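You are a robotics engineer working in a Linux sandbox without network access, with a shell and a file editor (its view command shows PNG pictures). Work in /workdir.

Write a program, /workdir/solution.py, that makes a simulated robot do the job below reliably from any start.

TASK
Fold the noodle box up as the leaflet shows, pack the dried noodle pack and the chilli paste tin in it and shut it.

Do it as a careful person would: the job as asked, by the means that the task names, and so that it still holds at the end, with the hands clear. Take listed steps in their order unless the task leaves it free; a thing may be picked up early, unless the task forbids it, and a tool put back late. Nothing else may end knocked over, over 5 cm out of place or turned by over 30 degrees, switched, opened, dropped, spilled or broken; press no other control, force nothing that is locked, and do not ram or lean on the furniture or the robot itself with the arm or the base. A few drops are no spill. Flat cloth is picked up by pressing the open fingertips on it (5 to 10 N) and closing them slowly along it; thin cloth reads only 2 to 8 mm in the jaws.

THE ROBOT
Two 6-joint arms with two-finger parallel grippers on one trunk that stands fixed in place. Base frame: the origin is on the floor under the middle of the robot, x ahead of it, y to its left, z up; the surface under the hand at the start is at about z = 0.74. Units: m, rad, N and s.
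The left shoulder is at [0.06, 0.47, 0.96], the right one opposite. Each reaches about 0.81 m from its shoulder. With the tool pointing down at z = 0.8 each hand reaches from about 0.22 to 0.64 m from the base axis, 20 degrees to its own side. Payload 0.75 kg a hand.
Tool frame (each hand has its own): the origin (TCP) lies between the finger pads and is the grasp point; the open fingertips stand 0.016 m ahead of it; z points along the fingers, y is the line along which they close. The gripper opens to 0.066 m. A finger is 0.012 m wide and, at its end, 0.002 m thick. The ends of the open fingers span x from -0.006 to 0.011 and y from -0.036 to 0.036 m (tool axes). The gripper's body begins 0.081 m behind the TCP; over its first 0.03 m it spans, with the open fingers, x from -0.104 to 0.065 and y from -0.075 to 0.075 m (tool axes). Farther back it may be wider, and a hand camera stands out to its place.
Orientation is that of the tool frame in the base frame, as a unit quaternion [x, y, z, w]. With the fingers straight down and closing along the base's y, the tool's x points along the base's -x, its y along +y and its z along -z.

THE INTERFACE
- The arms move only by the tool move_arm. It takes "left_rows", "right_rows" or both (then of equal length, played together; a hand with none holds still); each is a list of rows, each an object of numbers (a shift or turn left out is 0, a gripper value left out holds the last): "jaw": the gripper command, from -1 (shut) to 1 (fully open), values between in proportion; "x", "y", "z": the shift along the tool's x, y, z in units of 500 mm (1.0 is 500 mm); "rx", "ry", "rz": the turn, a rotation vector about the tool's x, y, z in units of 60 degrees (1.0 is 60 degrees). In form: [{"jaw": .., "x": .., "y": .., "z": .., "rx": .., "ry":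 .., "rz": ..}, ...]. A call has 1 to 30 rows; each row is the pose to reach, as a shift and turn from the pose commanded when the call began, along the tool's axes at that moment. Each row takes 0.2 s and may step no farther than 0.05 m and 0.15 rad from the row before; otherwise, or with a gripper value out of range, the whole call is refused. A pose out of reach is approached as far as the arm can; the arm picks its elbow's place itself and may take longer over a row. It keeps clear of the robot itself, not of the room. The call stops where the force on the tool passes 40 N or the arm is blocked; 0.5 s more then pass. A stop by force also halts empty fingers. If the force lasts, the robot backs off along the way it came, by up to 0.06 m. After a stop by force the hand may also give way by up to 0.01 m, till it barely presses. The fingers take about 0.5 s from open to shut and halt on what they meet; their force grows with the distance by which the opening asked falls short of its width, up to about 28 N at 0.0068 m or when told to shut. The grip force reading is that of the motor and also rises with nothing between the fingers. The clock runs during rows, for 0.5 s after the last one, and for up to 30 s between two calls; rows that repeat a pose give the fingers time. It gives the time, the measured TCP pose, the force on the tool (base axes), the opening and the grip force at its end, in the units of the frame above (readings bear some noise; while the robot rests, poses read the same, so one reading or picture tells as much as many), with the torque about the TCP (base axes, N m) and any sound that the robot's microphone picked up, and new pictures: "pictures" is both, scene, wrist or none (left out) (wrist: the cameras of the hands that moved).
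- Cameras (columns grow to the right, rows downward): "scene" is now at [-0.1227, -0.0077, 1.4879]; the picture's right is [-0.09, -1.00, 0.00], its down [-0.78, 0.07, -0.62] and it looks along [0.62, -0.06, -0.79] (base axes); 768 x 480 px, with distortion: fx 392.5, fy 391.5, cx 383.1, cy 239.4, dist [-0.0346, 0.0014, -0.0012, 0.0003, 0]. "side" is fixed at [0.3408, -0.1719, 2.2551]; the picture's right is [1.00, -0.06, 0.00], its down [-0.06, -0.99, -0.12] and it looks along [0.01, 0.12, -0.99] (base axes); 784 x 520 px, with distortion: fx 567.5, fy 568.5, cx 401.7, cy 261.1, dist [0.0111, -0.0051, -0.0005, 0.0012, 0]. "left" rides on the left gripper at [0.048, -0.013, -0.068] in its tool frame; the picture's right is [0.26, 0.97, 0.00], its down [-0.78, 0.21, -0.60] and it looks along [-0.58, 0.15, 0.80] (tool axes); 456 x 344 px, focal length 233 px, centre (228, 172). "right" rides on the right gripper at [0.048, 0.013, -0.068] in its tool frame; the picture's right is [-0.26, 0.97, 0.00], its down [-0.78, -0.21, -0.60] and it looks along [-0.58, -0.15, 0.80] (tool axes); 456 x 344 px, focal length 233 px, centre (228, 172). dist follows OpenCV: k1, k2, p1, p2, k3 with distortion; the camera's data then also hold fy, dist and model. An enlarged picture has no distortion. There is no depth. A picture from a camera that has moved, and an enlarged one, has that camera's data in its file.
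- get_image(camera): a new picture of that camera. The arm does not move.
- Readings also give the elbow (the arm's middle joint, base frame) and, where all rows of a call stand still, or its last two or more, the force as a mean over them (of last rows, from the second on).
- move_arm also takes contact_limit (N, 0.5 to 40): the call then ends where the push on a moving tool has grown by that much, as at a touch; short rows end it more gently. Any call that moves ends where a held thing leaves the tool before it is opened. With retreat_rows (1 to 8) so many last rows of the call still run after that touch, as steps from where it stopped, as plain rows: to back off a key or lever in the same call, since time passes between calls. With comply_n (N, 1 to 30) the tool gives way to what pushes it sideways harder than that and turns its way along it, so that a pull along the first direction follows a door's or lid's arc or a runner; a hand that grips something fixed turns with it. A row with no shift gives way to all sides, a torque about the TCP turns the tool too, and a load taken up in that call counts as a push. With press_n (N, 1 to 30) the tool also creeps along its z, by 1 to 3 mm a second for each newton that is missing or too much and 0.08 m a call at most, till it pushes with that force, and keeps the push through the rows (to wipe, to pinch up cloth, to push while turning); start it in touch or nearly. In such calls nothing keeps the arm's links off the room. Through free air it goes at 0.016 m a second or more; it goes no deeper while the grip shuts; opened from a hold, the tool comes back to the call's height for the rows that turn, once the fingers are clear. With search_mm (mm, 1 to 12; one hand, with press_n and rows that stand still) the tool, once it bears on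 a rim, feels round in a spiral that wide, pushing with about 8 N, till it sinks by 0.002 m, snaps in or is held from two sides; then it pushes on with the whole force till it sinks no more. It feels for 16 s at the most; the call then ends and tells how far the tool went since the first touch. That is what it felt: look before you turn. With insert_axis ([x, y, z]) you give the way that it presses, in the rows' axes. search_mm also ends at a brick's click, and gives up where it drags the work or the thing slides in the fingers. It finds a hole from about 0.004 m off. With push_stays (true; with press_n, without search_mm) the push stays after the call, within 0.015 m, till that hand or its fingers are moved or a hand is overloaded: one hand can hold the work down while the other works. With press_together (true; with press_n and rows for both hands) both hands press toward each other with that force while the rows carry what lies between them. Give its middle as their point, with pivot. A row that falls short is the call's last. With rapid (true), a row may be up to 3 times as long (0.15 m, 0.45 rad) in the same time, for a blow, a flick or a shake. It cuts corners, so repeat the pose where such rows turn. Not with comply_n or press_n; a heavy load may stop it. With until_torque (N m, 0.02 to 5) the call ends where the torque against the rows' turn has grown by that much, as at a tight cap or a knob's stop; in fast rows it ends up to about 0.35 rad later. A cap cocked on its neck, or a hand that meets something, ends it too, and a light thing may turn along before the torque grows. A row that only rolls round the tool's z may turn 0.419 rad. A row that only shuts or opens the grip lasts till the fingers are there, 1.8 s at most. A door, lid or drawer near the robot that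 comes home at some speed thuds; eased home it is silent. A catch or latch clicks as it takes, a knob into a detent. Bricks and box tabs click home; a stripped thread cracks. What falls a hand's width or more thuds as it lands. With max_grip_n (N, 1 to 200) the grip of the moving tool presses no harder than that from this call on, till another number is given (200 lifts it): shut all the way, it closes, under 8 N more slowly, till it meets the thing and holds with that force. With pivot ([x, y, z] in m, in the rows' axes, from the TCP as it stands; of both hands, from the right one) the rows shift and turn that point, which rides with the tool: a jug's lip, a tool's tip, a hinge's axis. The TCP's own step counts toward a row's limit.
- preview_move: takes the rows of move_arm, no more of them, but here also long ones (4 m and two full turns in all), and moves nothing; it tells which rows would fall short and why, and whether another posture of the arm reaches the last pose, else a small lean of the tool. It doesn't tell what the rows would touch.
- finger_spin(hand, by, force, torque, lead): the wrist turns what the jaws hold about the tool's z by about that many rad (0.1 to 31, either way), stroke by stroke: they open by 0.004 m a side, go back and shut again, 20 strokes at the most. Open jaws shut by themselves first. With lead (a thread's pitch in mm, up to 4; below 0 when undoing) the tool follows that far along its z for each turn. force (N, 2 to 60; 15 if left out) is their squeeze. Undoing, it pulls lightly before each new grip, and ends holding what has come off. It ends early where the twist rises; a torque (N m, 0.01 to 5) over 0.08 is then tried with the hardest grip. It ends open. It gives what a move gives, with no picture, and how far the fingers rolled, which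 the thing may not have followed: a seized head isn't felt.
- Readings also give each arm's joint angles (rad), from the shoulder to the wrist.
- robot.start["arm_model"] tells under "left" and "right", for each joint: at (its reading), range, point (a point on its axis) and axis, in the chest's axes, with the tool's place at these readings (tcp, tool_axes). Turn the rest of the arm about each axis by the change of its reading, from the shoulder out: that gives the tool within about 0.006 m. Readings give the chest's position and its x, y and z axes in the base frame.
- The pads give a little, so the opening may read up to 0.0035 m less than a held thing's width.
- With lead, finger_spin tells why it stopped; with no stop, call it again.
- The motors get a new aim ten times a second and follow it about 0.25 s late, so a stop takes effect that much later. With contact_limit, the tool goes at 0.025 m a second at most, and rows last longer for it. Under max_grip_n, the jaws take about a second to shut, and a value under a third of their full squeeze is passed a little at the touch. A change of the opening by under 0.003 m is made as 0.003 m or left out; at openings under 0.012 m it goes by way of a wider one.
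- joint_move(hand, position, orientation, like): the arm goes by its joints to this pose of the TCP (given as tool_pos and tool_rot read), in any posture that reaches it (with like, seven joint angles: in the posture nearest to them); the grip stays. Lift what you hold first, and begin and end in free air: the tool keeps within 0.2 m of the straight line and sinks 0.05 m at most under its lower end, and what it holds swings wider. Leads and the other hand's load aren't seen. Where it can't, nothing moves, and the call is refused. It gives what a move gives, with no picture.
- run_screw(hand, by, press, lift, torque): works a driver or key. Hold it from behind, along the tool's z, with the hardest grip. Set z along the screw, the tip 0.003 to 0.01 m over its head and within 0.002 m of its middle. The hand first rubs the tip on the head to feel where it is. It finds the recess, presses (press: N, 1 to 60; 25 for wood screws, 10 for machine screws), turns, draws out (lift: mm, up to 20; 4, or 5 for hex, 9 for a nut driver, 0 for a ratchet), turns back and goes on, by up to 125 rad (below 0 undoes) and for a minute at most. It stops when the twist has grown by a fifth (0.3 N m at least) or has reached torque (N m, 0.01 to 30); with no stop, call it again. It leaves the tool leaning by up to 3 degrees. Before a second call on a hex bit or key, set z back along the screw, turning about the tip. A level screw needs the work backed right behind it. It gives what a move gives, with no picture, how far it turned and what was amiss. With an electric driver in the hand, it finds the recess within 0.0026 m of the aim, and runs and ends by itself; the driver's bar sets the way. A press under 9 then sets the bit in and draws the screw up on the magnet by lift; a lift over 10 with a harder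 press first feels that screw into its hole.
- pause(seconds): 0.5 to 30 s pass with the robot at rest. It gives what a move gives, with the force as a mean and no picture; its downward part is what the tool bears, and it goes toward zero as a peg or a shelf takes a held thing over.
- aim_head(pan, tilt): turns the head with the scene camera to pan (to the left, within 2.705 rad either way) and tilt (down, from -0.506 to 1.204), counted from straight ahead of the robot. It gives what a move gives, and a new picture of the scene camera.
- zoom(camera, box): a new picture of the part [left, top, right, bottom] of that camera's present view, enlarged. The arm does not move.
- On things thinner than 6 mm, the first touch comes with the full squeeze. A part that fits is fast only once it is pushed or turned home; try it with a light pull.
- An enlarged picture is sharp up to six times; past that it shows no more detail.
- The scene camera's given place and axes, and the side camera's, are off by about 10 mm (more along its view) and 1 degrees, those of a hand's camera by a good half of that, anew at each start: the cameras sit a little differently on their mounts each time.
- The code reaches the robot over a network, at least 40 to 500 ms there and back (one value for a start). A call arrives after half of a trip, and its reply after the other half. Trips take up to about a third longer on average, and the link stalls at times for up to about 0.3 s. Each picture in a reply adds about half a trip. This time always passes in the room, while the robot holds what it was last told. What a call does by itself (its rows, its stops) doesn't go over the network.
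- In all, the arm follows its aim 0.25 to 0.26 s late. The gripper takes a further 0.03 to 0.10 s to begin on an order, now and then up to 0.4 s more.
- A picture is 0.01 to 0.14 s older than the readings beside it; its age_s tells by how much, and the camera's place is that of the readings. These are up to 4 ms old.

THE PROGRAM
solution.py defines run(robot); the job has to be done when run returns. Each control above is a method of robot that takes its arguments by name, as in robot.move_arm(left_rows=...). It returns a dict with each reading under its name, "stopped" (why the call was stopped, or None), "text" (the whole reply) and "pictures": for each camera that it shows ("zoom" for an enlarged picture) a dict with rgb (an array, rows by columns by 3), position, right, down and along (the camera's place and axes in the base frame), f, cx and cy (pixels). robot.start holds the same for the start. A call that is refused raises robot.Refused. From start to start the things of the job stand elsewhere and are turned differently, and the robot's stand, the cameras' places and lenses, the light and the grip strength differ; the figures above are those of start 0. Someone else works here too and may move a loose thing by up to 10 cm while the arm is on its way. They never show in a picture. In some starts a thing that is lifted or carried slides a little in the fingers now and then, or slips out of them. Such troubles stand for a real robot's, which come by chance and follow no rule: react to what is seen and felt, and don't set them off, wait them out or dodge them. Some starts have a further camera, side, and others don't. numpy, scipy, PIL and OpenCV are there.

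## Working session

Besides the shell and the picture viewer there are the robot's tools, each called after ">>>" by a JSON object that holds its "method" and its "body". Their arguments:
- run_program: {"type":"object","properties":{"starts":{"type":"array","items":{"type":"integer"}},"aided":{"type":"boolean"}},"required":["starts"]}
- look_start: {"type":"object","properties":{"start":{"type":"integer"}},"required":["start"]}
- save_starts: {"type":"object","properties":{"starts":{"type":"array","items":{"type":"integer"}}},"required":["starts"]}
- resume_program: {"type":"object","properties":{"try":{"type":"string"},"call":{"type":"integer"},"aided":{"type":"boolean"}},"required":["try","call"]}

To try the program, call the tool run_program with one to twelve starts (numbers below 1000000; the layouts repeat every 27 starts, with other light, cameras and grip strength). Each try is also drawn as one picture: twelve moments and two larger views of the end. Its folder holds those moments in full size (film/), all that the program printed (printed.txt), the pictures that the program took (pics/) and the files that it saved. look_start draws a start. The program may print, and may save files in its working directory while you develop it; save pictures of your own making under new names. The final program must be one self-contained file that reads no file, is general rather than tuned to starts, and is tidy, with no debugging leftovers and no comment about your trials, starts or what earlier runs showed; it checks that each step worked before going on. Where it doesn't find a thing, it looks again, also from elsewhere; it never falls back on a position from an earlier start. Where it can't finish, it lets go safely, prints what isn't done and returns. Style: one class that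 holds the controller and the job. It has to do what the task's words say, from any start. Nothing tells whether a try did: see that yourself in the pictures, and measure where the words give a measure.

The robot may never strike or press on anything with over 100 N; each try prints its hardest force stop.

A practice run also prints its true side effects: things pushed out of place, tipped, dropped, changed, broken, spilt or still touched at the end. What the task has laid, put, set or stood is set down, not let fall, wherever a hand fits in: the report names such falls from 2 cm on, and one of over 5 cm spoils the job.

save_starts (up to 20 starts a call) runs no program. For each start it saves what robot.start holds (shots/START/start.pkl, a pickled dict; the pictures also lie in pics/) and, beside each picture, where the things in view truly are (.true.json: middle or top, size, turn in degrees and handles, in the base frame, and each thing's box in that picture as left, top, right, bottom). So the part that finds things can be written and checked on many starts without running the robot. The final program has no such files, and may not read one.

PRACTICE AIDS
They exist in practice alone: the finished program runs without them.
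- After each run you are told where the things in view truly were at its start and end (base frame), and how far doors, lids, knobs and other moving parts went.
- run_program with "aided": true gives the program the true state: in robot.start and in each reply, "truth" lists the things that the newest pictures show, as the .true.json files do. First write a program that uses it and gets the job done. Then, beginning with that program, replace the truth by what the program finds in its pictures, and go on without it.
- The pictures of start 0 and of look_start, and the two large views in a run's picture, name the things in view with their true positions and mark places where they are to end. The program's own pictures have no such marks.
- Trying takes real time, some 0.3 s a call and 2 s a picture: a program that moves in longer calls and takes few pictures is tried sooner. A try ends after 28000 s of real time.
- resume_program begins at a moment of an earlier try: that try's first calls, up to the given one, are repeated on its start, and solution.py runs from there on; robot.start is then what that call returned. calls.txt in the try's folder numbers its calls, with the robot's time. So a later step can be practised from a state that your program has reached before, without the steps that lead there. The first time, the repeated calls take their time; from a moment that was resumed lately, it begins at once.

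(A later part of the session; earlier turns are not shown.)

```bash
cd /workdir; cat src/a_model.py src/b_view.py
```

```text
"""Folds a flat noodle box with two arms, packs the noodles and the tin in it and shuts it."""
import re
from types import SimpleNamespace

import cv2
import numpy as np
from scipy.ndimage import map_coordinates
from scipy.optimize import least_squares
from scipy.spatial.transform import Rotation

DEG = np.pi / 180
MM = 0.001
UP = np.array([0.0, 0.0, 1.0])
TABLE_Z = 0.74
HANDS = ('left', 'right')
SIDE = {'left': 1, 'right': -1}
OPEN = 66.0                                   # mm between the open fingers
LIFT_LEAD = 19.0                              # mm that the soft arm aims beyond a flap's edge

# ---------------------------------------------------------------- the arms
TIP = np.array([0.0025, 0.0, 0.016])          # fingertips in the tool frame
WRIST_TO_TIP = TIP + [0.0, 0.0, 0.1997]
UPPER_ARM, FOREARM = np.hypot(0.06, 0.3), 0.3
STIFFNESS = np.array([46.0, 260.0, 230.0, 12.0, 60.0, 10.0])        # N m / rad
FRICTION = np.array([1.4, 13.0, 8.0, 3.5, 4.0, 3.5]) * 1e-3         # rad of dead band
SAG = np.array([0.0, 0.040, 0.020, 0.06, 0.035, 0.0])               # rad per metre of lever
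HAND_BODY = MM * np.array([(x, y, -92) for x in (-24, 24) for y in (-76, 76)] +
                          [(-104, -26, -110), (-104, 26, -110), (65, -25, -88), (65, 25, -88)])
STAND = (0.195, 0.845)                        # the robot's stand lies behind this x and below this z


def rot(axis, angle):
    """Rotation matrix about a unit axis."""
    x, y, z = axis
    k = np.array([[0, -z, y], [z, 0, -x], [-y, x, 0]], float)
    return np.eye(3) + np.sin(angle) * k + (1 - np.cos(angle)) * k @ k


def rot_x(angle):
    return rot((1, 0, 0), angle)


def rot_y(angle):
    return rot((0, 1, 0), angle)


def rot_z(angle):
    return rot((0, 0, 1), angle)


def from_vector(vector):
    angle = np.linalg.norm(vector)
    return rot(np.asarray(vector) / angle, angle) if angle > 1e-12 else np.eye(3)


def to_vector(matrix):
    return Rotation.from_matrix(matrix).as_rotvec()


def unit(vector):
    vector = np.asarray(vector, float)
    return vector / np.linalg.norm(vector, axis=-1, keepdims=True)


def wrap(angle):
    return (angle + np.pi) % (2 * np.pi) - np.pi


def attitude(heading, tilt, spin):
    """Tool pointing down, leant by tilt so that it points toward heading; its -x faces spin (degrees)."""
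    across = (np.sin(heading * DEG), -np.cos(heading * DEG), 0)
    return rot(across, tilt * DEG) @ rot_z(spin * DEG) @ np.diag([-1.0, 1.0, -1.0])


def shoulder(hand):
    return np.array([0.06, 0.47 * SIDE[hand], 0.96])


def forward(hand, q):
    """Fingertip position, tool axes and position Jacobian at these joint angles."""
    m = -SIDE[hand]
    waist = rot_z(m * q[0])
    upper = waist @ rot_y(q[1])
    elbow = shoulder(hand) + upper @ [0.06, 0, 0.3]
    fore = upper @ rot_y(q[2] - np.pi / 2)
    wrist = elbow + fore[:, 0] * FOREARM
    rolled = fore @ rot_x(m * q[3])
    bent = rolled @ rot_y(q[4])
    axes = bent @ rot_x(m * q[5]) @ rot_y(np.pi / 2)
    tip = wrist + axes @ WRIST_TO_TIP
    joints = np.array([m * UP, waist[:, 1], waist[:, 1], m * fore[:, 0], rolled[:, 1], m * bent[:, 0]])
    points = np.array([shoulder(hand), shoulder(hand), elbow, wrist, wrist, wrist])
    return tip, axes, np.cross(joints, tip - points).T


def inverse(hand, tip, axes):
    """Joint angles (elbow up, wrist bent down) for a fingertip pose, and the stretch of the arm."""
    m = -SIDE[hand]
    d = tip - axes @ WRIST_TO_TIP - shoulder(hand)
    out, stretch = np.hypot(d[0], d[1]), np.linalg.norm(d)
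    heading = np.arctan2(d[1], d[0])
    cosine = (UPPER_ARM ** 2 + stretch ** 2 - FOREARM ** 2) / (2 * UPPER_ARM * stretch)
    rise = np.arctan2(d[2], out) + np.arccos(np.clip(cosine, -1, 1))
    lean = np.arctan2(0.3, 0.06) - rise
    pitch = -np.arctan2(d[2] - UPPER_ARM * np.sin(rise), out - UPPER_ARM * np.cos(rise))
    w = (rot_z(heading) @ rot_y(pitch)).T @ axes @ rot_y(-np.pi / 2)
    return np.array([m * heading, lean, pitch - lean + np.pi / 2, m * np.arctan2(w[1, 0], -w[2, 0]),
                     np.arccos(np.clip(w[0, 0], -1, 1)), m * np.arctan2(w[0, 1], w[0, 2])]), stretch


# ---------------------------------------------------------------- the blank (mm; x across, y toward the lid)
def mirrored(half):
    return half + [(-x, y) for x, y in half[::-1]]


def flipped(outline):
    return [(-x, y) for x, y in outline[::-1]]


SIDE_WALL = [(91, -58.8), (153, -58.8), (153, 58.8), (91, 58.8)]
FRONT_EAR = [(93.5, -114), (141.5, -114), (151.5, -94.5), (151.5, -58.8), (93.5, -58.8)]
BACK_EAR = [(97.5, 58.8), (151, 58.8), (147, 94.5), (120.5, 94.5)]
# name: parent, a point of the crease, the crease's axis, outline (anticlockwise)
PANELS = {
    'floor': (None, None, None, mirrored([(91, -61.2), (91, 61.2)])),
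    'side+': ('floor', (91, 0), (0, -1, 0), SIDE_WALL),
    'side-': ('floor', (-91, 0), (0, 1, 0), flipped(SIDE_WALL)),
    'front ear+': ('side+', (0, -58.8), (-1, 0, 0), FRONT_EAR),
    'front ear-': ('side-', (0, -58.8), (-1, 0, 0), flipped(FRONT_EAR)),
    'back ear+': ('side+', (0, 58.8), (1, 0, 0), BACK_EAR),
    'back ear-': ('side-', (0, 58.8), (1, 0, 0), flipped(BACK_EAR)),
    'front': ('floor', (0, -61.2), (-1, 0, 0), mirrored([(91, -123.3), (91, -61.2)])),
    'top': ('front', (0, -123.3), (-1, 0, 0), mirrored([(89, -131.2), (89, -123.3)])),
    'inner': ('top', (0, -131.2), (-1, 0, 0), mirrored([(85.5, -191.7), (89, -131.2)])),
    'back': ('floor', (0, 61.2), (1, 0, 0), mirrored([(91, 61.2), (91, 125.4)])),
    'lid': ('back', (0, 125.4), (1, 0, 0), mirrored([(91, 125.4), (91, 242.5)])),
    'tongue': ('lid', (0, 242.5), (1, 0, 0), mirrored([(22, 242.5), (22, 256.5), (14, 268.3)])),
}
OUTLINE = mirrored([(33, -191.7), (34, -194), (66, -194), (67, -191.7), (85.5, -191.7), (89, -131.2), (89, -123.3),
                    (91, -123.3), (91, -114), (141.5, -114), (151.5, -94.5), (151.5, -58.8), (153, -58.8), (153, 58.8),
                    (151, 58.8), (147, 94.5), (120.5, 94.5), (97.5, 58.8), (91, 58.8), (91, 242.5), (22, 242.5),
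                    (22, 256.5), (14, 268.3)])
SLOTS = [[(x0, y0), (x0, y1), (x1, y1), (x1, y0)]
         for x0, x1, y0, y1 in ((32, 69, -55.7, -51.7), (-69, -32, -55.7, -51.7), (-25, 25, -130, -124.7))]
CARD = 2 * MM
RIM = 65.0                                    # height of the folded walls
SIDES_ASIDE, PACKING_ASIDE = 80, 25           # how far toward the front hand the box lies for these steps


def panel(kind, side):
    return kind + ('+' if side > 0 else '-')


def edge_samples(outlines, spacing=5):
    """Points (m) along the edges of outlines, and the normals that point away from the card."""
    points, normals = [], []
    for outline in outlines:
        corners = np.array(outline, float)
        for a, b in zip(corners, np.roll(corners, -1, axis=0)):
            length = np.linalg.norm(b - a)
            if length > 10:
                along = (b - a) / length
                for s in np.linspace(3, length - 3, max(2, int(length / spacing))):
                    points.append([*(a + along * s) * MM, 0])
                    normals.append([along[1], -along[0], 0])
    return np.array(points), np.array(normals)


FLAT_POINTS, FLAT_NORMALS = edge_samples([OUTLINE] + SLOTS)


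def panel_frames(folds):
    """The turn and shift (mm, box frame) of each panel when its creases stand at these angles (degrees)."""
    frames = {'floor': (np.eye(3), np.zeros(3))}
    for name, (parent, crease, axis, _) in PANELS.items():
        if parent:
            turn, hinge = rot(axis, folds[name] * DEG), np.array([*crease, 1.0])
            frames[name] = frames[parent][0] @ turn, frames[parent][0] @ (hinge - turn @ hinge) + frames[parent][1]
    return frames


# ---------------------------------------------------------------- the goods (mm)
# colour: the channel that stands out, the one it beats and by how much; patch: that coloured part, and its depth;
# turns: the headings that it may be gripped by; place and headings: how it lies in the box
PACK = SimpleNamespace(name='dried noodle pack', size=(145, 46, 19), colour=(1, 0, 0.10), patch=(84, 46, 19),
                       turns=(0, 180), place=(0, 29), headings=(0, 180))
TIN = SimpleNamespace(name='chilli paste tin', size=(54, 54, 17), colour=(0, 1, 0.24), patch=(54, 54, 5),
                      turns=range(0, 360, 15), place=(24, -23), headings=(90, 270))
GRIP_HEIGHT = 6.0


# ---------------------------------------------------------------- pictures
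def make_view(picture):
    """A picture with its lens and its camera's place."""
    u, _, v = np.linalg.svd(np.array([picture['right'], picture['down'], picture['along']], float).T)
    return SimpleNamespace(image=cv2.GaussianBlur(picture['rgb'].astype(np.float32), (0, 0), 0.8), hand=None,
                           origin=np.array(picture['position'], float), axes=u @ v, dist=picture.get('dist'),
                           focal=np.array([picture['f'], picture.get('fy', picture['f'])]),
                           centre=np.array([picture['cx'], picture['cy']]) - 0.5)


def project(view, points, place=None):
    """The pixels of points, seen from the view's own place or from another (origin, axes)."""
    origin, axes = place or (view.origin, view.axes)
    d = (points - origin) @ axes
    xy = d[..., :2] / np.maximum(d[..., 2:], 1e-3)
    if view.dist is not None:
        k1, k2, p1, p2, k3 = view.dist
        x, y = xy[..., 0], xy[..., 1]
        r2 = np.minimum(x * x + y * y, 3.0)
        gain = 1 + r2 * (k1 + r2 * (k2 + r2 * k3))
        xy = np.stack([x * gain + 2 * p1 * x * y + p2 * (r2 + 2 * x * x),
                       y * gain + p1 * (r2 + 2 * y * y) + 2 * p2 * x * y], -1)
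    return xy * view.focal + view.centre


def sample(image, pixels, outside=0.0, order=1):
    return map_coordinates(image, [pixels[..., 1], pixels[..., 0]], order=order, cval=outside)


def warmth_of(colours):
    """How much redder than blue the colours are: high on card, low on the table."""
    return (colours[..., 0] - colours[..., 2]) / (colours.sum(-1) + 20)


def hidden_in(view):
    """Where the robot's own dark parts are."""
    value = view.image.max(-1)
    dark = (value < 0.5 * np.percentile(value, 85)) & (warmth_of(view.image) < 0.14)
    return cv2.dilate(cv2.morphologyEx(dark.astype(np.uint8), cv2.MORPH_OPEN, np.ones((3, 3))), np.ones((7, 7)))


def plan_of(view, z, step, area=(0.1, 0.85, -0.75, 0.75)):
    """The picture laid onto a level plane: the colour and the place of each cell."""
    x, y = np.meshgrid(np.arange(area[0], area[1], step), np.arange(area[2], area[3], step), indexing='ij')
    places = np.stack([x, y, np.full_like(x, z)], -1)
    pixels = project(view, places).astype(np.float32)
    return cv2.remap(view.image, pixels[..., 0], pixels[..., 1], cv2.INTER_LINEAR), places


def table_colour(view):
    """The colour of the bare table: the median of the less warm half of what is lit in the middle of it."""
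    colours = plan_of(view, TABLE_Z, 0.01, (0.3, 0.6, -0.55, 0.55))[0].reshape(-1, 3)
    colours = colours[colours.max(1) > 0.6 * np.percentile(colours.max(1), 80)]
    return np.median(colours[warmth_of(colours) <= np.median(warmth_of(colours))], axis=0)


def search_blank(view):
    """The place and turn at which the flat blank's shape best matches the card-coloured area, and the match."""
    step = 0.005
    colours, places = plan_of(view, TABLE_Z, step)
    value, table = colours.max(-1), table_colour(view)
    evidence = np.clip((warmth_of(colours) - warmth_of(table) - 0.07) / 0.04, -1, 1) * (value > 0.5 * table.max())
    best = (None, -1.0)
    for yaw in np.arange(0, 360, 4) * DEG:
        shape = np.zeros((131, 131), np.uint8)
        corners = np.array(OUTLINE) * MM @ rot_z(yaw)[:2, :2].T / step + 65
        cv2.fillPoly(shape, [np.round(corners[:, ::-1] * 16).astype(np.int32)], 1, shift=4)
        kernel = 2.0 * shape - cv2.dilate(shape, np.ones((11, 11)))
        match = cv2.filter2D(evidence.astype(np.float32), -1, kernel / np.abs(kernel).sum(),
                             borderType=cv2.BORDER_CONSTANT)
        cell = np.unravel_index(match.argmax(), match.shape)
        if match[cell] > best[1]:
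            best = (np.array([*places[cell][:2], yaw]), match[cell])
    return best


def spot_item(view, item, z, area, white):
    """Finds the item's coloured patch on a level plane; returns its (x, y, turn) and its sides in mm, or None."""
    step = max(MM, (area[1] - area[0]) / 300)
    colours, places = plan_of(view, z, step, area)
    colours = colours * white.mean() / white
    strong, weak, margin = item.colour
    lead = (colours[..., strong] - colours[..., weak]) / (colours.sum(-1) + 20)
    mask = ((lead > margin) & (colours[..., strong] > 0.9 * colours[..., 2])).astype(np.uint8)
    mask = cv2.morphologyEx(mask, cv2.MORPH_CLOSE, np.ones((3, 3)))
    found = []
    for contour in cv2.findContours(mask, cv2.RETR_EXTERNAL, cv2.CHAIN_APPROX_NONE)[0]:
        points = places[contour[:, 0, 1], contour[:, 0, 0], :2] / MM
        middle, sides, turn = cv2.minAreaRect(points.astype(np.float32))
        turn, sides = turn + 90 * (sides[1] > sides[0]), np.sort(sides)[::-1] + step / MM
        ratio = sides / item.patch[:2]
        filled = cv2.contourArea(contour) * (step / MM) ** 2 / sides.prod()
        if ratio.min() > 0.35 and ratio.max() < 1.6 and filled > 0.45:
            found.append((np.abs(np.log(ratio)).sum(), np.array([middle[0] * MM, middle[1] * MM, turn * DEG]), sides))
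    return min(found, key=lambda f: f[0])[1:] if found else None
```

```bash
cd /workdir; cat src/c_move.py
```

```text
class NoodleBoxJob:
    """The controller and the job. A step that goes wrong raises RuntimeError and is tried again."""

    def __init__(self, robot):
        self.robot = robot
        self.reading = robot.start
        self.offset = {h: np.zeros(6) for h in HANDS}
        self.mount = {h: np.zeros(6) for h in HANDS}
        self.head_error = np.zeros(6)
        self.scene = self.white = self.found_at = None
        self.aim, self.sent, self.slack, self.push = {}, {}, {}, {}
        self.jaw = {h: 1.0 for h in HANDS}
        for hand in HANDS:
            self.take_over(hand)
        self.box = np.zeros(3)
        self.folds = {name: 0.0 for name in PANELS if name != 'floor'}
        self.mirror = 1
        self.front_hand, self.back_hand = HANDS
        self.clicks = 0

    # ------------------------------------------------------------ moving
    def read_pose(self, hand):
        axes = Rotation.from_quat(self.reading[hand + '_tool_rot']).as_matrix()
        return np.array(self.reading[hand + '_tool_pos']) + axes @ TIP, axes

    def joints(self, hand):
        return inverse(hand, *self.read_pose(hand))[0]

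    def pose(self, hand):
        """Where the fingertips truly are."""
        return forward(hand, self.joints(hand) + self.offset[hand])[:2]

    def opening(self, hand):
        return self.reading[hand + '_grip_width'] / MM

    def slacken(self, hand):
        """Aims at where the hand is, so that its joints rest in their friction and press on nothing."""
        self.aim[hand], self.slack[hand], self.push[hand] = self.pose(hand), np.zeros(6), np.zeros(3)

    def take_over(self, hand):
        """Starts from where the hand is; at rest the robot holds it there against its weight."""
        self.slacken(hand)
        self.sent[hand] = self.command_for(hand, *self.aim[hand], np.zeros(3))

    def call(self, control, **arguments):
        try:
            reply = getattr(self.robot, control)(**arguments)
        except self.robot.Refused as refusal:
            for hand in HANDS:
                self.take_over(hand)
            raise RuntimeError(f'the robot refused {control}: {refusal}') from refusal
        if 'left_tool_pos' in reply:
            self.reading = reply
        self.clicks += sum(line.count('click') for line in re.findall(r'heard:.*', reply['text']))
        return reply

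    def command_for(self, hand, tip, axes, push, ease=1.0):
        """The pose to command so that the soft, rubbing arm comes to this pose and pushes with this force.

        With ease below 1 a joint takes up only that share of its dead band in one row."""
        q = inverse(hand, tip, axes)[0]
        jacobian = forward(hand, q)[2]
        moved = 10 * (q - inverse(hand, *self.aim[hand])[0]) + 2 * jacobian.T @ (push - self.push[hand]) / STIFFNESS
        moved = np.clip(moved, -2 * ease * FRICTION, 2 * ease * FRICTION)
        self.slack[hand] = np.clip(self.slack[hand] + moved, -FRICTION, FRICTION)
        self.aim[hand], self.push[hand] = (tip, axes), push
        lead = self.slack[hand] + SAG * jacobian[2] + jacobian.T @ push / STIFFNESS
        return forward(hand, q - self.offset[hand] + lead)[:2]

    def steps_along(self, hand, way, step=0.03, turn=0.11):
        """Splits waypoints (dicts of at, axes, gap, push, rows, ease) into steps of one row each."""
        (tip, axes), push, steps = self.aim[hand], self.push[hand], []
        for point in way:
            to_tip, to_axes = np.array(point.get('at', tip), float), point.get('axes', axes)
            to_push = np.array(point.get('push', push), float)
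            roll = inverse(hand, to_tip, to_axes)[0][5] - inverse(hand, tip, axes)[0][5]
            roll *= -SIDE[hand] * (abs(roll) > 1.5)          # a long roll goes the way that the wrist allows
            swing = to_vector(axes.T @ to_axes @ rot_z(-roll))
            count = int(np.ceil(max(np.linalg.norm(to_tip - tip) / step, np.linalg.norm(swing + roll * UP) / turn,
                                    point.get('rows', 1)) - 1e-6))
            for s in np.arange(1, count + 1) / count:
                steps.append((point.get('gap'), tip + (to_tip - tip) * s, axes @ from_vector(swing * s) @ rot_z(roll * s),
                              push + (to_push - push) * s, point.get('ease', 1.0)))
            tip, axes, push = to_tip, to_axes, to_push
        return steps

    def move(self, ways, carrying=False, **options):
        """Plays waypoints for one or both hands.

        Card that shifts between the fingers may end a call as a lost load would; the move then goes on."""
        steps = {h: self.steps_along(h, way) for h, way in ways.items()}
        goals = []
        for i in range(max(len(own) for own in steps.values())):
            goals.append({})
            for hand, own in steps.items():
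                gap, *pose = own[min(i, len(own) - 1)]
                self.jaw[hand] = self.jaw[hand] if gap is None else min(2 * gap / OPEN - 1, 1.0)
                goals[-1][hand] = (*self.command_for(hand, *pose), self.jaw[hand])
        for _ in range(5):
            why, goals = self.play(goals, options)
            if not why:
                return
            if carrying or 'left the tool' not in why:
                break
            idle = {h: (*self.sent[h], self.jaw[h]) for h in HANDS if h not in goals[0]}
            goals = [{**idle, **goal} for goal in [goals[0]] + goals]
            for hand in HANDS:
                q = self.joints(hand)
                self.sent[hand] = forward(hand, q + SAG * forward(hand, q)[2][2])[:2]
        for hand in HANDS:
            self.take_over(hand)
        raise RuntimeError('a move was stopped: ' + str(self.reading['stopped']))

    def play(self, goals, options):
        """Sends commanded poses as rows that keep to the step limits; returns why it stopped, and the poses left."""
        poses, last = [], self.sent
        for goal in goals:
            swing = {h: to_vector(last[h][1].T @ goal[h][1]) for h in goal}
            parts = int(np.ceil(max(max(np.linalg.norm(goal[h][0] - last[h][0]) / 0.046,
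                                        np.linalg.norm(swing[h]) / 0.145, 1) for h in goal)))
            poses += [{h: (last[h][0] + (goal[h][0] - last[h][0]) * s, last[h][1] @ from_vector(swing[h] * s), goal[h][2])
                       for h in goal} for s in np.arange(1, parts + 1) / parts]
            last = goal
        for first in range(0, len(poses), 30):
            rows = {h + '_rows': self.rows_for(h, [pose[h] for pose in poses[first:first + 30]]) for h in poses[0]}
            reply = self.call('move_arm', **rows, **options)
            if reply['stopped']:
                row = re.search(r'stopped in row (\d+)', reply['text'])
                return reply['text'], poses[min(first + (int(row[1]) - 1 if row else 29), len(poses) - 1):]
        return None, []

    def rows_for(self, hand, poses):
        start, start_axes = self.sent[hand]
        rows = []
        for tip, axes, jaw in poses:
            shift = start_axes.T @ ((tip - axes @ TIP) - (start - start_axes @ TIP)) / 0.5
            turn = to_vector(start_axes.T @ axes) / (60 * DEG)
            rows.append(dict(zip(('x', 'y', 'z', 'rx', 'ry', 'rz', 'jaw'), map(float, (*shift, *turn, jaw)))))
        self.sent[hand] = poses[-1][:2]
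        return rows

    def jump(self, hand, tip, axes):
        """Goes to a pose in free air by the joints, which also fixes the arm's posture and commanded pose."""
        tip, axes = self.sent[hand] = self.command_for(hand, tip, axes, np.zeros(3))
        like = np.insert(inverse(hand, tip, axes)[0], 2, 0.0)
        self.call('joint_move', hand=hand, position=(tip - axes @ TIP).tolist(),
                  orientation=Rotation.from_matrix(axes).as_quat().tolist(), like=like.tolist())

    @staticmethod
    def rest_pose(hand):
        return np.array([0.33, 0.42 * SIDE[hand], 1.0]), attitude(0, 0, -10 * SIDE[hand])

    def rise(self, hand, height):
        """A waypoint straight above the hand's aim, at least height mm over the table."""
        tip = self.aim[hand][0]
        return dict(at=[tip[0], tip[1], max(tip[2], TABLE_Z + height * MM)], push=[0, 0, 0])

    def rest(self, *hands):
        """Takes hands that are clear of the card out of the head camera's way."""
        ways = {h: [dict(zip(('at', 'axes'), self.rest_pose(h)), push=[0, 0, 0])] for h in hands
                if np.linalg.norm(self.aim[h][0] - self.rest_pose(h)[0]) > 0.02}
        if ways:
            self.move(ways)

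    def let_up(self, *hands):
        """Eases fingertips off what they press on and lifts them."""
        self.move({h: [dict(at=self.pose(h)[0], push=[0, 0, -1], rows=3),
                       dict(at=self.pose(h)[0] + 0.01 * UP, push=[0, 0, 0], rows=2),
                       dict(at=self.pose(h)[0] + 0.1 * UP)] for h in hands})

    def withdraw(self):
        """Lets go of whatever the hands hold or press on, and takes them away upward and outward."""
        for hand in sorted(HANDS, key=lambda h: np.linalg.norm(self.push[h])):
            tip, axes = self.pose(hand)
            if np.linalg.norm(tip - self.rest_pose(hand)[0]) > 0.03:
                back = tip - 0.04 * axes[:, 2]
                self.move({hand: [dict(at=tip, axes=axes, push=[0, 0, 0], gap=self.opening(hand) + 10, rows=4),
                                  dict(at=back, rows=4)]}, max_grip_n=200)
                self.move({hand: [self.rise(hand, 130)]})
                self.jump(hand, *self.rest_pose(hand))

    @staticmethod
    def within_reach(hand, tip, axes, reach=0.572):
        """An attitude leant outward as far as need be for the arm to reach this point without straightening."""
        across = unit(np.cross(tip - shoulder(hand), UP))
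        for lean in np.arange(0, 40) * DEG:
            if inverse(hand, tip, rot(across, lean) @ axes)[1] < reach:
                break
        return rot(across, lean) @ axes

    @staticmethod
    def strain(hand, tip, axes):
        """How awkward a pose is for the arm: infinite where it is out of range or meets the robot's stand."""
        q, stretch = inverse(hand, tip, axes)
        body = tip + HAND_BODY @ axes.T
        if (stretch > 0.578 or not 0.2 < q[4] < 2.1 or abs(q[5]) > 2.9
                or np.any((body[:, 0] < STAND[0]) & (body[:, 2] < STAND[1]))
                or np.linalg.norm((body - shoulder(hand))[:, :2], axis=1).min() < 0.1):
            return np.inf
        return 0.1 * q[5] ** 2 + 0.3 * q[3] ** 2 + 2 * max(0.6 - q[4], 0) + 50 * max(stretch - 0.565, 0)

    # ------------------------------------------------------------ the box's frame
    def frame(self, box=None):
        """The box's axes; its x is mirrored where need be, so that it points toward the robot."""
        return rot_z((self.box if box is None else box)[2]) * [self.mirror, 1, 1]

    def at(self, x, y, z=0.0, box=None):
        """A point given in mm in the box's frame (z from the table), in the base frame."""
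        box = self.box if box is None else box
        return np.array([box[0], box[1], TABLE_Z]) + self.frame(box) @ np.array([x, y, z]) * MM

    def local(self, point):
        return (point - self.at(0, 0)) @ self.frame() / MM

    def tool(self, spin, toward_x=0.0, toward_y=0.0):
        """A tool attitude in the box's frame: pointing down, leant toward x and y, its -x facing spin (degrees)."""
        roll, pitch = rot_y(-toward_x * DEG), rot_x(toward_y * DEG)
        lean = pitch @ roll if abs(np.sin(spin * DEG)) < 0.7 else roll @ pitch
        return self.frame() @ lean @ attitude(0, 0, spin) * [1, self.mirror, 1]

    def finger_offset(self, axes, gap, toward):
        """From the middle of the fingertips to the lowest pad corner of the finger that lies toward (x, y)."""
        side = np.sign(axes[:, 1] @ self.frame() @ [*toward, 0])
        return axes @ [np.clip(-axes[2, 0] * 10, -1, 1) * 5.5, side * gap / 2, 0] * MM

    def finger(self, point, axes, gap=OPEN, toward=(0, 0), push=(0, 0, 0), **more):
        """A waypoint for one finger at a point of the box's frame, the jaws gap mm apart."""
        return dict(at=self.at(*point) - self.finger_offset(axes, gap, toward), axes=axes, gap=gap,
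                    push=self.frame() @ push, **more)

    def finger_place(self, hand, gap=OPEN, toward=(0, 0)):
        tip, axes = self.pose(hand)
        return self.local(tip + self.finger_offset(axes, gap, toward))

    # ------------------------------------------------------------ the cameras
    def head_view(self, picture):
        view = make_view(picture)
        view.told = view.origin, view.axes
        view.origin, view.axes = self.head_place(view, self.head_error)
        return view

    @staticmethod
    def head_place(view, error):
        return view.told[0] + error[:3], from_vector(error[3:]) @ view.told[1]

    def look_round(self):
        self.scene = self.head_view(self.call('get_image', camera='scene')['pictures']['scene'])
        return self.scene

    def look_at(self, points, margin):
        """An enlarged picture by the head's camera of these points and a margin (m) round them."""
        size = np.array(self.scene.image.shape[1::-1])
        pixels = project(self.scene, np.atleast_2d(points))
        spare = margin / np.linalg.norm(np.mean(np.atleast_2d(points), 0) - self.scene.origin) * self.scene.focal[0]
        half = np.clip(((np.ptp(pixels, axis=0) / 2 + spare) / size).max(), 1 / 12, 1 / 2) * size
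        middle = np.clip((pixels.min(0) + pixels.max(0)) / 2, half, size - half)
        box = [int(v) for v in (*(middle - half), *(middle + half))]
        return self.head_view(self.call('zoom', camera='scene', box=box)['pictures']['zoom'])

    def hand_view(self, hand):
        view = make_view(self.call('get_image', camera=hand)['pictures'][hand])
        tip, axes = self.read_pose(hand)
        view.hand, view.joints = hand, self.joints(hand)
        view.told = axes.T @ (view.origin - tip), axes.T @ view.axes
        view.origin, view.axes = self.hand_place(view, self.offset[hand], self.mount[hand])
        return view

    @staticmethod
    def hand_place(view, offset, mount):
        tip, axes, _ = forward(view.hand, view.joints + offset)
        return tip + axes @ (view.told[0] + mount[:3]), axes @ from_vector(mount[3:]) @ view.told[1]

    # ------------------------------------------------------------ calibrating on the flat blank
    def match_flat(self, view, reach):
        """Finds the flat blank's edges in a view whose place may be off; returns their points, pixels and normals."""
        turn, middle = rot_z(self.box[2]), self.at(0, 0)
        facing = (((view.origin - middle) @ turn - FLAT_POINTS) * FLAT_NORMALS).sum(1) > 0
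        own = FLAT_POINTS + np.outer(~facing, UP) * CARD
        points, along = own @ turn.T + middle, np.cross(UP, FLAT_NORMALS) @ turn.T
        warmth, hidden = warmth_of(view.image), hidden_in(view)

        def seen(error, these):
            return project(view, these, (view.origin + error[:3], from_vector(error[3:]) @ view.axes))

        error = np.zeros(6)
        for radius in np.maximum(reach * np.array([1, 0.8, 0.6, 0.4, 0.25, 0.15, 0.1, 0.0]), 3):
            pixels = seen(error, points)
            tangent = seen(error, points + along * MM) - pixels
            normal = unit(np.stack([-tangent[:, 1], tangent[:, 0]], 1) + 1e-9)
            shifts = np.arange(-radius, radius + 0.1, 0.25 if radius < 5 else 0.5)
            line = pixels[:, None] + shifts[:, None] * normal[:, None]
            fall = sample(warmth, line - 0.7 * normal[:, None]) - sample(warmth, line + 0.7 * normal[:, None])
            fall[sample(hidden, line, 1, 0) > 0] = 0
            good = fall.max(1) > 0.015
            if good.sum() < 30:
                return None
            found = (pixels + shifts[fall.argmax(1)][:, None] * normal)[good]

            def misses(e):
                return ((seen(e, points[good]) - found) * normal[good]).sum(1)

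            error = least_squares(lambda e: np.r_[misses(e), e[:3] / 0.02, e[3:] / 0.1], error, loss='cauchy',
                                  f_scale=max(radius / 5, 0.7), max_nfev=15).x
        close = np.abs(misses(error)) < 1.5
        if close.sum() < 60 or close.mean() < 0.7:
            return None
        return own[good][close], found[close], normal[good][close]

    def fit_calibration(self, matches):
        """Fits the blank's place, the joints' zero errors and the cameras' mounts to all edges seen."""
        spread = np.r_[[0.03, 0.03, 0.1], [0.012] * 3, [0.02] * 3, np.tile([0.04] * 6 + [0.007] * 3 + [0.012] * 3, 2)]
        start = np.r_[self.box, np.zeros(30)]

        def split(scaled):
            v = start + scaled * spread
            return v[:3], v[3:9], {'left': v[9:15], 'right': v[21:27]}, {'left': v[15:21], 'right': v[27:33]}

        def misses(scaled):
            box, head, offset, mount = split(scaled)
            out = [scaled]
            for view, (own, found, normal) in matches:
                hand = view.hand
                place = self.hand_place(view, offset[hand], mount[hand]) if hand else self.head_place(view, head)
                pixels = project(view, own @ rot_z(box[2]).T + [box[0], box[1], TABLE_Z], place)
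                out.append(((pixels - found) * normal).sum(1) / (2.0 if hand else 1.0))
            return np.concatenate(out)

        fit = least_squares(misses, np.zeros(33), max_nfev=20)
        self.misfit = 2 * np.std(fit.fun[33:])
        if self.misfit > 2.5:
            raise RuntimeError('the views of the blank do not agree')
        self.box, self.head_error, self.offset, self.mount = split(fit.x)
        for hand in HANDS:
            self.aim[hand] = self.pose(hand)

    def find_blank(self):
        """Looks for the flat blank, straight ahead first, then to either side."""
        for pan, tilt in ((0, 0.95), (0.4, 0.9), (-0.4, 0.9), (0, 0.7)):
            self.scene = self.head_view(self.call('aim_head', pan=pan, tilt=tilt)['pictures']['scene'])
            self.box, match = search_blank(self.scene)
            if match > 0.45:
                self.white = table_colour(self.scene)
                return
        raise RuntimeError('the flat blank is nowhere to be seen')

    def calibrate(self):
        """Finds the blank, and from its edges in all three cameras where the hands and cameras truly are."""
        for hand in HANDS:
            self.jump(hand, *self.rest_pose(hand))
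        self.find_blank()
        outline = np.array([self.at(*corner) for corner in OUTLINE])
        view = self.look_at(outline, 0.03)
        matches = [(view, self.match_flat(view, 20))]
        middle = self.at(0, 30)
        middle[0] = max(middle[0], 0.42)
        for ahead, aside, height, heading, tilt, spin in (
                (-0.10, 0.16, 0.17, -54, 12, -54), (-0.08, 0.15, 0.13, -54, 25, -110), (-0.03, 0.16, 0.14, -60, 12, 0),
                (-0.10, 0.14, 0.12, -15, 25, -20), (-0.04, 0.14, 0.14, -100, 25, -75), (-0.08, 0.16, 0.15, -60, 20, -140)):
            tips = {h: middle + [ahead, aside * SIDE[h], height] for h in HANDS}
            self.move({h: [dict(at=tips[h], gap=OPEN, axes=self.within_reach(
                h, tips[h], attitude(heading * SIDE[h], tilt, spin * SIDE[h]))), dict(rows=3)] for h in HANDS})
            for hand in HANDS:
                view = self.hand_view(hand)
                matches.append((view, self.match_flat(view, 30)))
        self.rest(*HANDS)
        view = self.look_at(outline, 0.03)
        matches = [m for m in matches + [(view, self.match_flat(view, 20))] if m[1]]
        seen_by = [view.hand for view, _ in matches]
        if seen_by.count(None) < 2 or min(seen_by.count(h) for h in HANDS) < 4:
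            raise RuntimeError('too few clear views of the blank')
        self.fit_calibration(matches)
        self.look_round()
        self.mirror = 1 if np.cos(self.box[2]) < 0 else -1
        self.front_hand, self.back_hand = HANDS[::self.mirror]
        self.found_at = self.box[0]
```

```bash
cd /workdir; cat src/d_track.py; sed -n 1,330p src/e_job.py
```

```text
    # ------------------------------------------------------------ following the box
    def card_corners(self):
        frames = panel_frames(self.folds)
        return np.array([self.at(*(frames[name][0] @ [*corner, 1] + frames[name][1]))
                         for name in PANELS for corner in PANELS[name][3]])

    def observe(self, expected=None):
        """Measures the box's place, and the angles of the creases for which an expected angle is given."""
        self.folds.update(expected or {})

    def check_unmoved(self):
        before = self.box
        self.observe()
        if not self.lies_at(before):
            raise RuntimeError('the box has been moved')

    def lies_at(self, place):
        return np.linalg.norm((self.box - place)[:2]) < 0.012 and abs(wrap(self.box[2] - place[2])) < 5 * DEG

    # ------------------------------------------------------------ placing and holding the box
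    def work_place(self, aside):
        """A place of the box, square to the robot and aside mm toward the front hand."""
        ahead = np.clip(self.found_at - 0.045, 0.415, 0.425) - 0.005 * (aside < SIDES_ASIDE)
        return np.array([ahead, aside * MM * self.mirror, np.pi * (self.mirror > 0)])

    def bring_to(self, aside):
        """Slides the box to where both arms reach what is to be done next."""
        goal = self.work_place(aside)
        for _ in range(3):
            if self.lies_at(goal):
                return
            (self.slide_tray if self.folds['inner'] > 75 else self.drag_blank)(goal)
            self.rest(*HANDS)
            self.observe()
        if not self.lies_at(goal):
            raise RuntimeError('the box does not slide into place')

    def track_to(self, goal, point):
        """The box's places on a way to the goal, in steps of 8 mm for this point of it."""
        change = np.array([*(goal - self.box)[:2], wrap(goal[2] - self.box[2])])
        count = int((np.linalg.norm(change[:2]) + abs(change[2]) * np.linalg.norm(point) * MM) / 0.008) + 2
        return [self.box + change * s for s in np.linspace(0, 1, count + 1)]

    def drag_blank(self, goal):
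        """Presses a fingertip of each hand on the flat panels and slides the blank to the goal."""
        spots, axes = {}, {}
        for hand, y in ((self.front_hand, -115 if self.folds['front'] < 15 else -10), (self.back_hand, 165)):
            span = 60 if abs(y) > 50 else 20
            spots[hand] = min(((x, y) for x in range(-span, span + 1, 20)), key=lambda p: abs(self.at(*p)[0] - 0.38))
            out = max(((self.at(*spots[hand], 0, box) - shoulder(hand))[:2] for box in (self.box, goal)),
                      key=np.linalg.norm)
            heading = np.arctan2(out[1], out[0]) / DEG
            axes[hand] = attitude(heading, np.arcsin(np.clip((np.linalg.norm(out) - 0.51) / 0.216, 0, 0.75)) / DEG, heading)
        self.move({h: [dict(at=self.at(*spots[h], 90), axes=axes[h], gap=0)] for h in HANDS})
        self.check_unmoved()
        self.move({h: [dict(at=self.at(*spots[h], 10)), dict(at=self.at(*spots[h], 2), push=[0, 0, -5], rows=3)]
                   for h in HANDS})
        self.check_unmoved()
        held = {h: self.local(self.pose(h)[0]) for h in HANDS}
        ways, extra = {}, {h: np.zeros(3) for h in HANDS}
        for hand in HANDS:
            track = np.array([self.at(*held[hand], box) for box in self.track_to(goal, (60, 165))])
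            ways[hand] = [dict(at=b, push=1.3 * unit(b - a + 1e-9) + [0, 0, -5]) for a, b in zip(track, track[1:])]
        self.move(ways)
        for _ in range(4):
            miss = {h: (self.at(*held[h], goal) - self.pose(h)[0]) * [1, 1, 0] for h in HANDS}
            if max(np.linalg.norm(m) for m in miss.values()) < 0.005:
                break
            for hand in HANDS:
                extra[hand] += 0.8 * miss[hand]
            self.move({h: [dict(at=self.at(*held[h], goal) + extra[h], rows=3)] for h in HANDS})
        self.box = goal
        self.let_up(*HANDS)

    def wall_grip(self, tilt=0.0, force=0.0, gap=0.0, z=8, **more):
        """A waypoint for the front hand on the rolled wall, the tray tipped by tilt about its front edge."""
        lift = rot_x(tilt * DEG) @ [0, 5, z]
        return self.finger(lift + [0, -62, 0], self.tool(180, -10, 1 + tilt), gap, push=(0, 0, -force), **more)

    def take_wall(self):
        self.move({self.front_hand: [self.wall_grip(gap=40, z=110)]})
        self.check_unmoved()
        self.move({self.front_hand: [self.wall_grip(gap=40, z=30, rows=5), self.wall_grip(gap=26, z=22, rows=2)]})

    def leave_wall(self):
        self.move({self.front_hand: [self.wall_grip(gap=26, z=22, rows=4), self.wall_grip(gap=40, z=120)]})

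    def slide_tray(self, goal):
        """Pinches the rolled wall and slides the tray to the goal."""
        hand = self.front_hand
        self.take_wall()
        way = [self.wall_grip(z=22, rows=4)]
        for self.box in self.track_to(goal, (60, 60)):
            way.append(self.wall_grip(z=22))
        self.move({hand: way + [dict(rows=3)]})
        self.leave_wall()

    def hold_down(self, hand, x, y, gap=OPEN, force=13, lean=42):
        """Pins the blank to the table with both fingertips of a hand."""
        axes = self.tool(270, 0, -lean) if hand == self.back_hand else self.tool(90, 0, lean)
        self.move({hand: [self.finger((x, y, 100), axes, gap)]})
        self.check_unmoved()
        self.move({hand: [self.finger((x, y, 10), axes, gap), self.finger((x, y, 2), axes, gap, push=(0, 0, -4), rows=3)]})
        self.move({hand: [self.finger(self.finger_place(hand), axes, gap, push=(0, 0, -force), rows=3, ease=0)]})
        self.check_unmoved()

    # ------------------------------------------------------------ sides and ears
    def prise(self, edge, out, axes, length, top):
        """Raises a flat flap's edge by the friction of a front-hand finger; returns its next waypoints' maker.

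        The soft waist joint alone brings the finger to the edge and pushes, which keeps it level.
        The finger is turned so that its lowest corner leads, which meets the edge square.
        A first nip leaves the edge a little off the table, so that the pad gets below it at the second."""
        hand, edge, out = self.front_hand, np.array([*edge, 0.0]), np.array([*out, 0.0])
        arm = (self.at(*edge) - shoulder(hand)) * [1, 1, 0]
        across = unit(np.cross(UP, arm)) @ self.frame()
        inward, outside = -np.sign(across @ out), 6 / abs(across @ out)
        before = edge - inward * outside * across
        axes = max((axes @ rot_z(turn * DEG) for turn in (-18, 18)), key=lambda a: abs(a[2, 1]))

        def finger(point, **more):
            return self.finger(point, axes, toward=out[:2], **more)

        def swung(height, lead=1.0, **more):
            turn = rot_z(inward * (outside + lead * LIFT_LEAD) * MM / np.linalg.norm(arm))
            arc = self.frame() @ (height * UP + (np.sqrt(length ** 2 - height ** 2) - length) * out) * MM
            return dict(at=shoulder(hand) + turn @ (start[0] - shoulder(hand)) + arc, axes=turn @ start[1], **more)

        self.move({hand: [finger(before + 100 * UP)]})
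        for onward in ([(3, -0.4, 8)], [(h, 1.0, 2) for h in np.linspace(11, top, 8)]):
            self.move({hand: [finger(before + 10 * UP), finger(before + 4 * UP, rows=2),
                              finger(before, push=(0, 0, -3), rows=4)]})
            self.slacken(hand)
            start = self.aim[hand]
            self.move({hand: [dict(rows=3, ease=0), swung(0, rows=10, ease=0), dict(rows=2, ease=0)]})
            self.move({hand: [swung(1, rows=10, ease=0.05), swung(8, rows=8)]})
            self.move({hand: [swung(height, lead, rows=rows) for height, lead, rows in onward]})
        held_back = -inward * (self.pose(hand)[0] - self.aim[hand][0]) @ self.frame() @ across / MM
        return held_back > 0.25 * LIFT_LEAD, [swung(0.7 * top, 0.3, rows=4), finger(edge + 0.5 * top * UP + 12 * out, rows=4),
                                              finger(edge + 100 * UP + 12 * out)]

    def side_attitude(self, side):
        for lean in range(12, 46):
            axes = self.tool(90, -9 * side, lean)
            if inverse(self.front_hand, self.at(135 * side, -25), axes)[1] < 0.568:
                break
        return axes

    def prise_sides(self):
        """Lifts the edges of both sides so far that they stay off the table."""
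        self.bring_to(SIDES_ASIDE)
        self.hold_down(self.back_hand, -18, -22, 20, 14)
        for side in (1, -1):
            name = panel('side', side)
            for _ in range(5):
                if self.folds[name] > 8:
                    break
                self.move({self.front_hand: [self.finger((100 * side, -170, 130), self.side_attitude(side))]})
                way_out = self.prise((153 * side, -30), (side, 0), self.side_attitude(side), 62, 32)[1]
                self.move({self.front_hand: way_out + [self.finger((100 * side, -170, 130), self.side_attitude(side))]})
                self.rest(self.front_hand)
                self.observe({name: 14})
            if self.folds[name] <= 8:
                raise RuntimeError('a side stays flat on the table')
        self.let_up(self.back_hand)
        self.rest(self.back_hand)

    def fold_side(self, side, furthest):
        """Gets a finger under a prised side, carries it round its crease to an angle, waits and follows it back."""
        hand, axes = self.front_hand, self.side_attitude(side)
        crease, out = np.array([91.0 * side, -30, 1]), np.array([side, 0.0, 0.0])

        def finger(angle, reach=45.0, **more):
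            point = crease + reach * (np.cos(angle * DEG) * out + np.sin(angle * DEG) * UP)
            return self.finger(point + 3 * UP * max(angle - 90, 0) / 90, axes, toward=out[:2], **more)

        first = 5 if self.folds[panel('side', side)] < 45 else self.folds[panel('side', side)] - 20
        entry = finger(4, 76) if first == 5 else finger(first)
        over = [finger(a, rows=2) for a in np.linspace(72, furthest - 8, 6)]
        self.move({hand: [dict(entry, at=entry['at'] + 0.09 * UP), entry, dict(rows=2)]})
        self.move({hand: [finger(a, np.interp(a, (5, 60), (50, 45)), rows=2) for a in np.arange(first, 61, 11)] +
                   over + [dict(rows=2)]})
        aim = furthest - 8
        for _ in range(4):
            place = self.finger_place(hand, toward=out[:2]) - crease
            short = furthest - np.arctan2(place[2], place @ out) / DEG
            if short < 2.5:
                break
            aim += min(0.8 * short, 12)
            self.move({hand: [finger(aim, rows=3), dict(rows=2)]})
        self.call('pause', seconds=10)
        self.move({hand: over[::-1] + [finger(70, 100)]})

    def raise_sides(self):
        """Folds both sides well past square, so that they spring back to stand upright."""
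        self.bring_to(SIDES_ASIDE)
        self.hold_down(self.back_hand, 0, 92)
        for side in (-1, 1):
            name, furthest = panel('side', side), 145
            for _ in range(3):
                if self.folds[name] > 83:
                    break
                self.fold_side(side, furthest)
                self.rest(self.front_hand)
                self.observe({name: 87})
                furthest = min(furthest + np.clip(1.5 * (88 - self.folds[name]), 0, 12) * (self.folds[name] > 60), 165)
            if self.folds[name] < 78:
                raise RuntimeError('a side does not stand up')
        self.let_up(self.back_hand)
        self.rest(self.back_hand)

    def fold_ear(self, hand, side, end, furthest):
        """Pinches an ear from above and turns it round its crease, past square, so that it stays folded in."""
        radius, first = 29 if end < 0 else 22, self.folds[panel('front ear' if end < 0 else 'back ear', side)]

        def pinch(angle, gap=0, z=44, aside=0.0, **more):
            tip = self.at(side * (91 + aside - radius * np.sin(angle * DEG)),
                          end * (58.8 + radius * np.cos(angle * DEG)), z)
            axes = self.within_reach(hand, tip, self.tool(180 + end * side * (angle - 90)))
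            return dict(at=tip, axes=axes, gap=gap, **more)

        aside, wide = 44 / np.tan(self.folds[panel('side', side)] * DEG), 44 if first < 30 else 26
        self.move({hand: [pinch(first, wide, 105, aside + 2), pinch(first, wide, aside=aside + 2, rows=4),
                          pinch(first, aside=aside, rows=4)]})
        self.move({hand: [pinch(first, rows=2)] + [pinch(a) for a in np.linspace(first, furthest, 14)[1:]]})
        self.call('pause', seconds=6)
        self.move({hand: [pinch(a) for a in np.linspace(furthest, 85, 7)[1:]] +
                   [pinch(85, 24, rows=4), pinch(85, 24, 105, rows=4)]})

    def fold_ears(self, end):
        """Folds in the two ears at the front (end -1) or at the back (+1) while the other hand holds the blank."""
        hand, holder = (self.front_hand, self.back_hand)[::-end]
        self.bring_to(SIDES_ASIDE if end < 0 else 0)
        self.hold_down(holder, 0, -92 * end)
        for side in (1, -1):
            name = panel('front ear' if end < 0 else 'back ear', side)
            for furthest in (149, 156, 160):
                if self.folds[name] > 76:
                    break
                self.fold_ear(hand, side, end, furthest)
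                self.rest(hand)
                self.observe({name: 86})
            if self.folds[name] < 68:
                raise RuntimeError('an ear does not stay folded in')
        self.let_up(holder)
        self.rest(holder)

    # ------------------------------------------------------------ the front wall
    def raise_front(self, x=-5):
        """Prises the inner wall, breaks the wall top's crease so that it will roll over, and pulls the front wall up."""
        hand = self.front_hand

        def chain(wall, top, inner, along):
            angles = np.cumsum([wall, top, inner]) * DEG
            return np.array([x, -61.2 - np.cos(angles) @ [62, 8, along], 1 + np.sin(angles) @ [62, 8, along]])

        def bend(wall, top, inner, below, lean, force, gap=OPEN):
            return self.finger(chain(wall, top, inner, 60.5 - below), self.tool(180, -10, lean), gap, (0, -1),
                               push=(0, force, -force / 5), rows=4)

        def pinch(wall, slope, lean, force=0.0, gap=0, **more):
            return self.finger(chain(wall, slope - wall, 0, 28) + 2 * UP, self.tool(180, -10, lean), gap,
                               push=(0, 0, -force), **more)

        lifted, way_out = self.prise((x - 5, -191.7), (0, -1), self.tool(180, -10, 9), 100, 20)
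        if not lifted:
            return self.move({hand: way_out})
        for way in ((7, 9, 9, 1, 2, 2.5), (8, 12, 12, 2, -4, 2.6), (7, 17, 16, 3, -8, 2.8), (6, 30, 16, 4, -10, 2.2),
                    (5, 45, 16, 7, -10, 1.6, 55), (3, 60, 15, 11, -10, 1.5, 40), (2, 75, 14, 15, -10, 1.5, 24)):
            self.move({hand: [bend(*way)]})
        self.move({hand: [bend(0, 65, 10, 30, -10, 1, 24), pinch(0, 84, -4, 1, rows=4), dict(rows=2)]})
        self.call('pause', seconds=6)
        self.move({hand: [pinch(a, np.interp(a, (0, 50), (86, 112)), np.interp(a, (0, 50), (-4, -18)), rows=2)
                          for a in np.linspace(10, 80, 8)]})
        self.call('pause', seconds=8)
        self.move({hand: [pinch(65, 104, -12, rows=3), pinch(48, 95, -4, rows=3), pinch(48, 95, -4, gap=30, rows=4),
                          self.finger((x, -105, 135), self.tool(180, -10, 0), 30)]})

    def roll_front(self):
        """Sweeps the inner wall over with one finger while the other stands the front wall up; squeezes till it clicks."""
        hand = self.front_hand

        def jaws(outer, inner, **more):
            span = np.subtract(inner, outer)
            return self.finger((0, *outer), self.tool(180, -10, np.arctan2(span[1], span[0]) / DEG),
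                               np.linalg.norm(span), (0, -1), **more)

        def rolled(top, inner, lean, force):
            angles = np.array([top, top + inner]) * DEG
            point = np.array([np.sin(angles) @ [8, 50] - 59.2, 63 + np.cos(angles) @ [8, 50]])
            return jaws((-61, point[1] - (point[0] + 61) * np.tan(lean * DEG)), point, push=(0, 0, -force), rows=4)

        self.move({hand: [jaws((-186, 110), (-136, 141)), jaws((-188, 45), (-138, 76)), dict(rows=2)]})
        for y in (-110, -75, -61):
            self.move({hand: [jaws((y, 45), (y + 50, 76), rows=5)]})
        self.move({hand: [rolled(*way) for way in ((78, 14, 24, 1), (92, 18, 18, 1.5), (101, 30, 12, 2), (102, 45, 5, 2),
                                                  (101, 57, 0, 1.5))]})
        self.clicks = 0
        for way in ((92, 73, 5, 0), (82, 88, 9, 0)):
            self.move({hand: [rolled(*way)]})
        for gap, z, lean in ((13, 15, 9), (13, 13, 5), (10, 12, 3), (10, 10, 1), (7, 9, 1), (10, 8, 1), (13, 7, 1), (16, 6, 1)):
            if self.clicks < 2:
                self.move({hand: [self.finger((0, -57.5, z), self.tool(180, -10, lean), gap, push=(0, 0, -1), rows=4),
                                  dict(rows=2)]})
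        self.move({hand: [self.finger((0, -57, 12), self.tool(180, -10, 1), 30, rows=4), dict(rows=2),
                          self.finger((0, -57, 130), self.tool(180, -10, 1), 30)]})

    def fold_front(self):
        """Stands the front wall up and rolls it over the ears until its tabs sit in the floor."""
        self.bring_to(0)
        self.hold_down(self.back_hand, 0, 45, 30, 13, 45)
        for _ in range(6):
            if self.folds['front'] > 80 and self.folds['inner'] > 75:
                break
            if self.folds['front'] < 20:
                self.raise_front()
                expected = {'front': 43, 'top': 40, 'inner': 10}
            else:
                self.roll_front()
                expected = {'front': 89, 'top': 90, 'inner': 90}
            self.rest(self.front_hand)
            self.observe(expected)
        if self.folds['front'] < 80:
            raise RuntimeError('the front wall does not lock')
        self.let_up(self.back_hand)
        self.rest(self.back_hand)

    # ------------------------------------------------------------ the lid
    def tongue_grip(self, wall, slope, gap=0.0, back=0.0, **more):
        """A waypoint for the back hand's outer finger behind the tongue."""
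        angles = np.array([wall, slope]) * DEG
        point = (0, 61.2 + np.cos(angles) @ [181, 9] + back, 3 + np.sin(angles) @ [181, 9])
        return self.finger(point, self.tool(180, 0, slope - 90), gap, (0, 1), **more)

    def get_under(self, outside, under):
        """Tips the tray by its front wall, so that the back hand can slip a finger under the lid's end."""
        front, hand = self.front_hand, self.back_hand
        self.move({hand: [dict(outside, at=outside['at'] + 0.08 * UP), outside]})
        self.move({front: [self.wall_grip(10, rows=10), dict(rows=2)]})
        self.move({hand: [dict(under, rows=6), dict(rows=2)]})
        self.move({front: [self.wall_grip(rows=6), self.wall_grip(force=8, rows=3)]})

    def fold_tongue(self):
        """Pinches the tongue, turns it past square and presses it further over with the back of the finger."""
        hand = self.back_hand
        self.get_under(self.tongue_grip(0, 45, 50, 40), self.tongue_grip(0, 45, 50))
        self.move({hand: [self.tongue_grip(0, 45, rows=6), dict(rows=2)]})
        self.move({hand: [self.tongue_grip(0, a, rows=2) for a in np.linspace(54, 120, 9)]})
```

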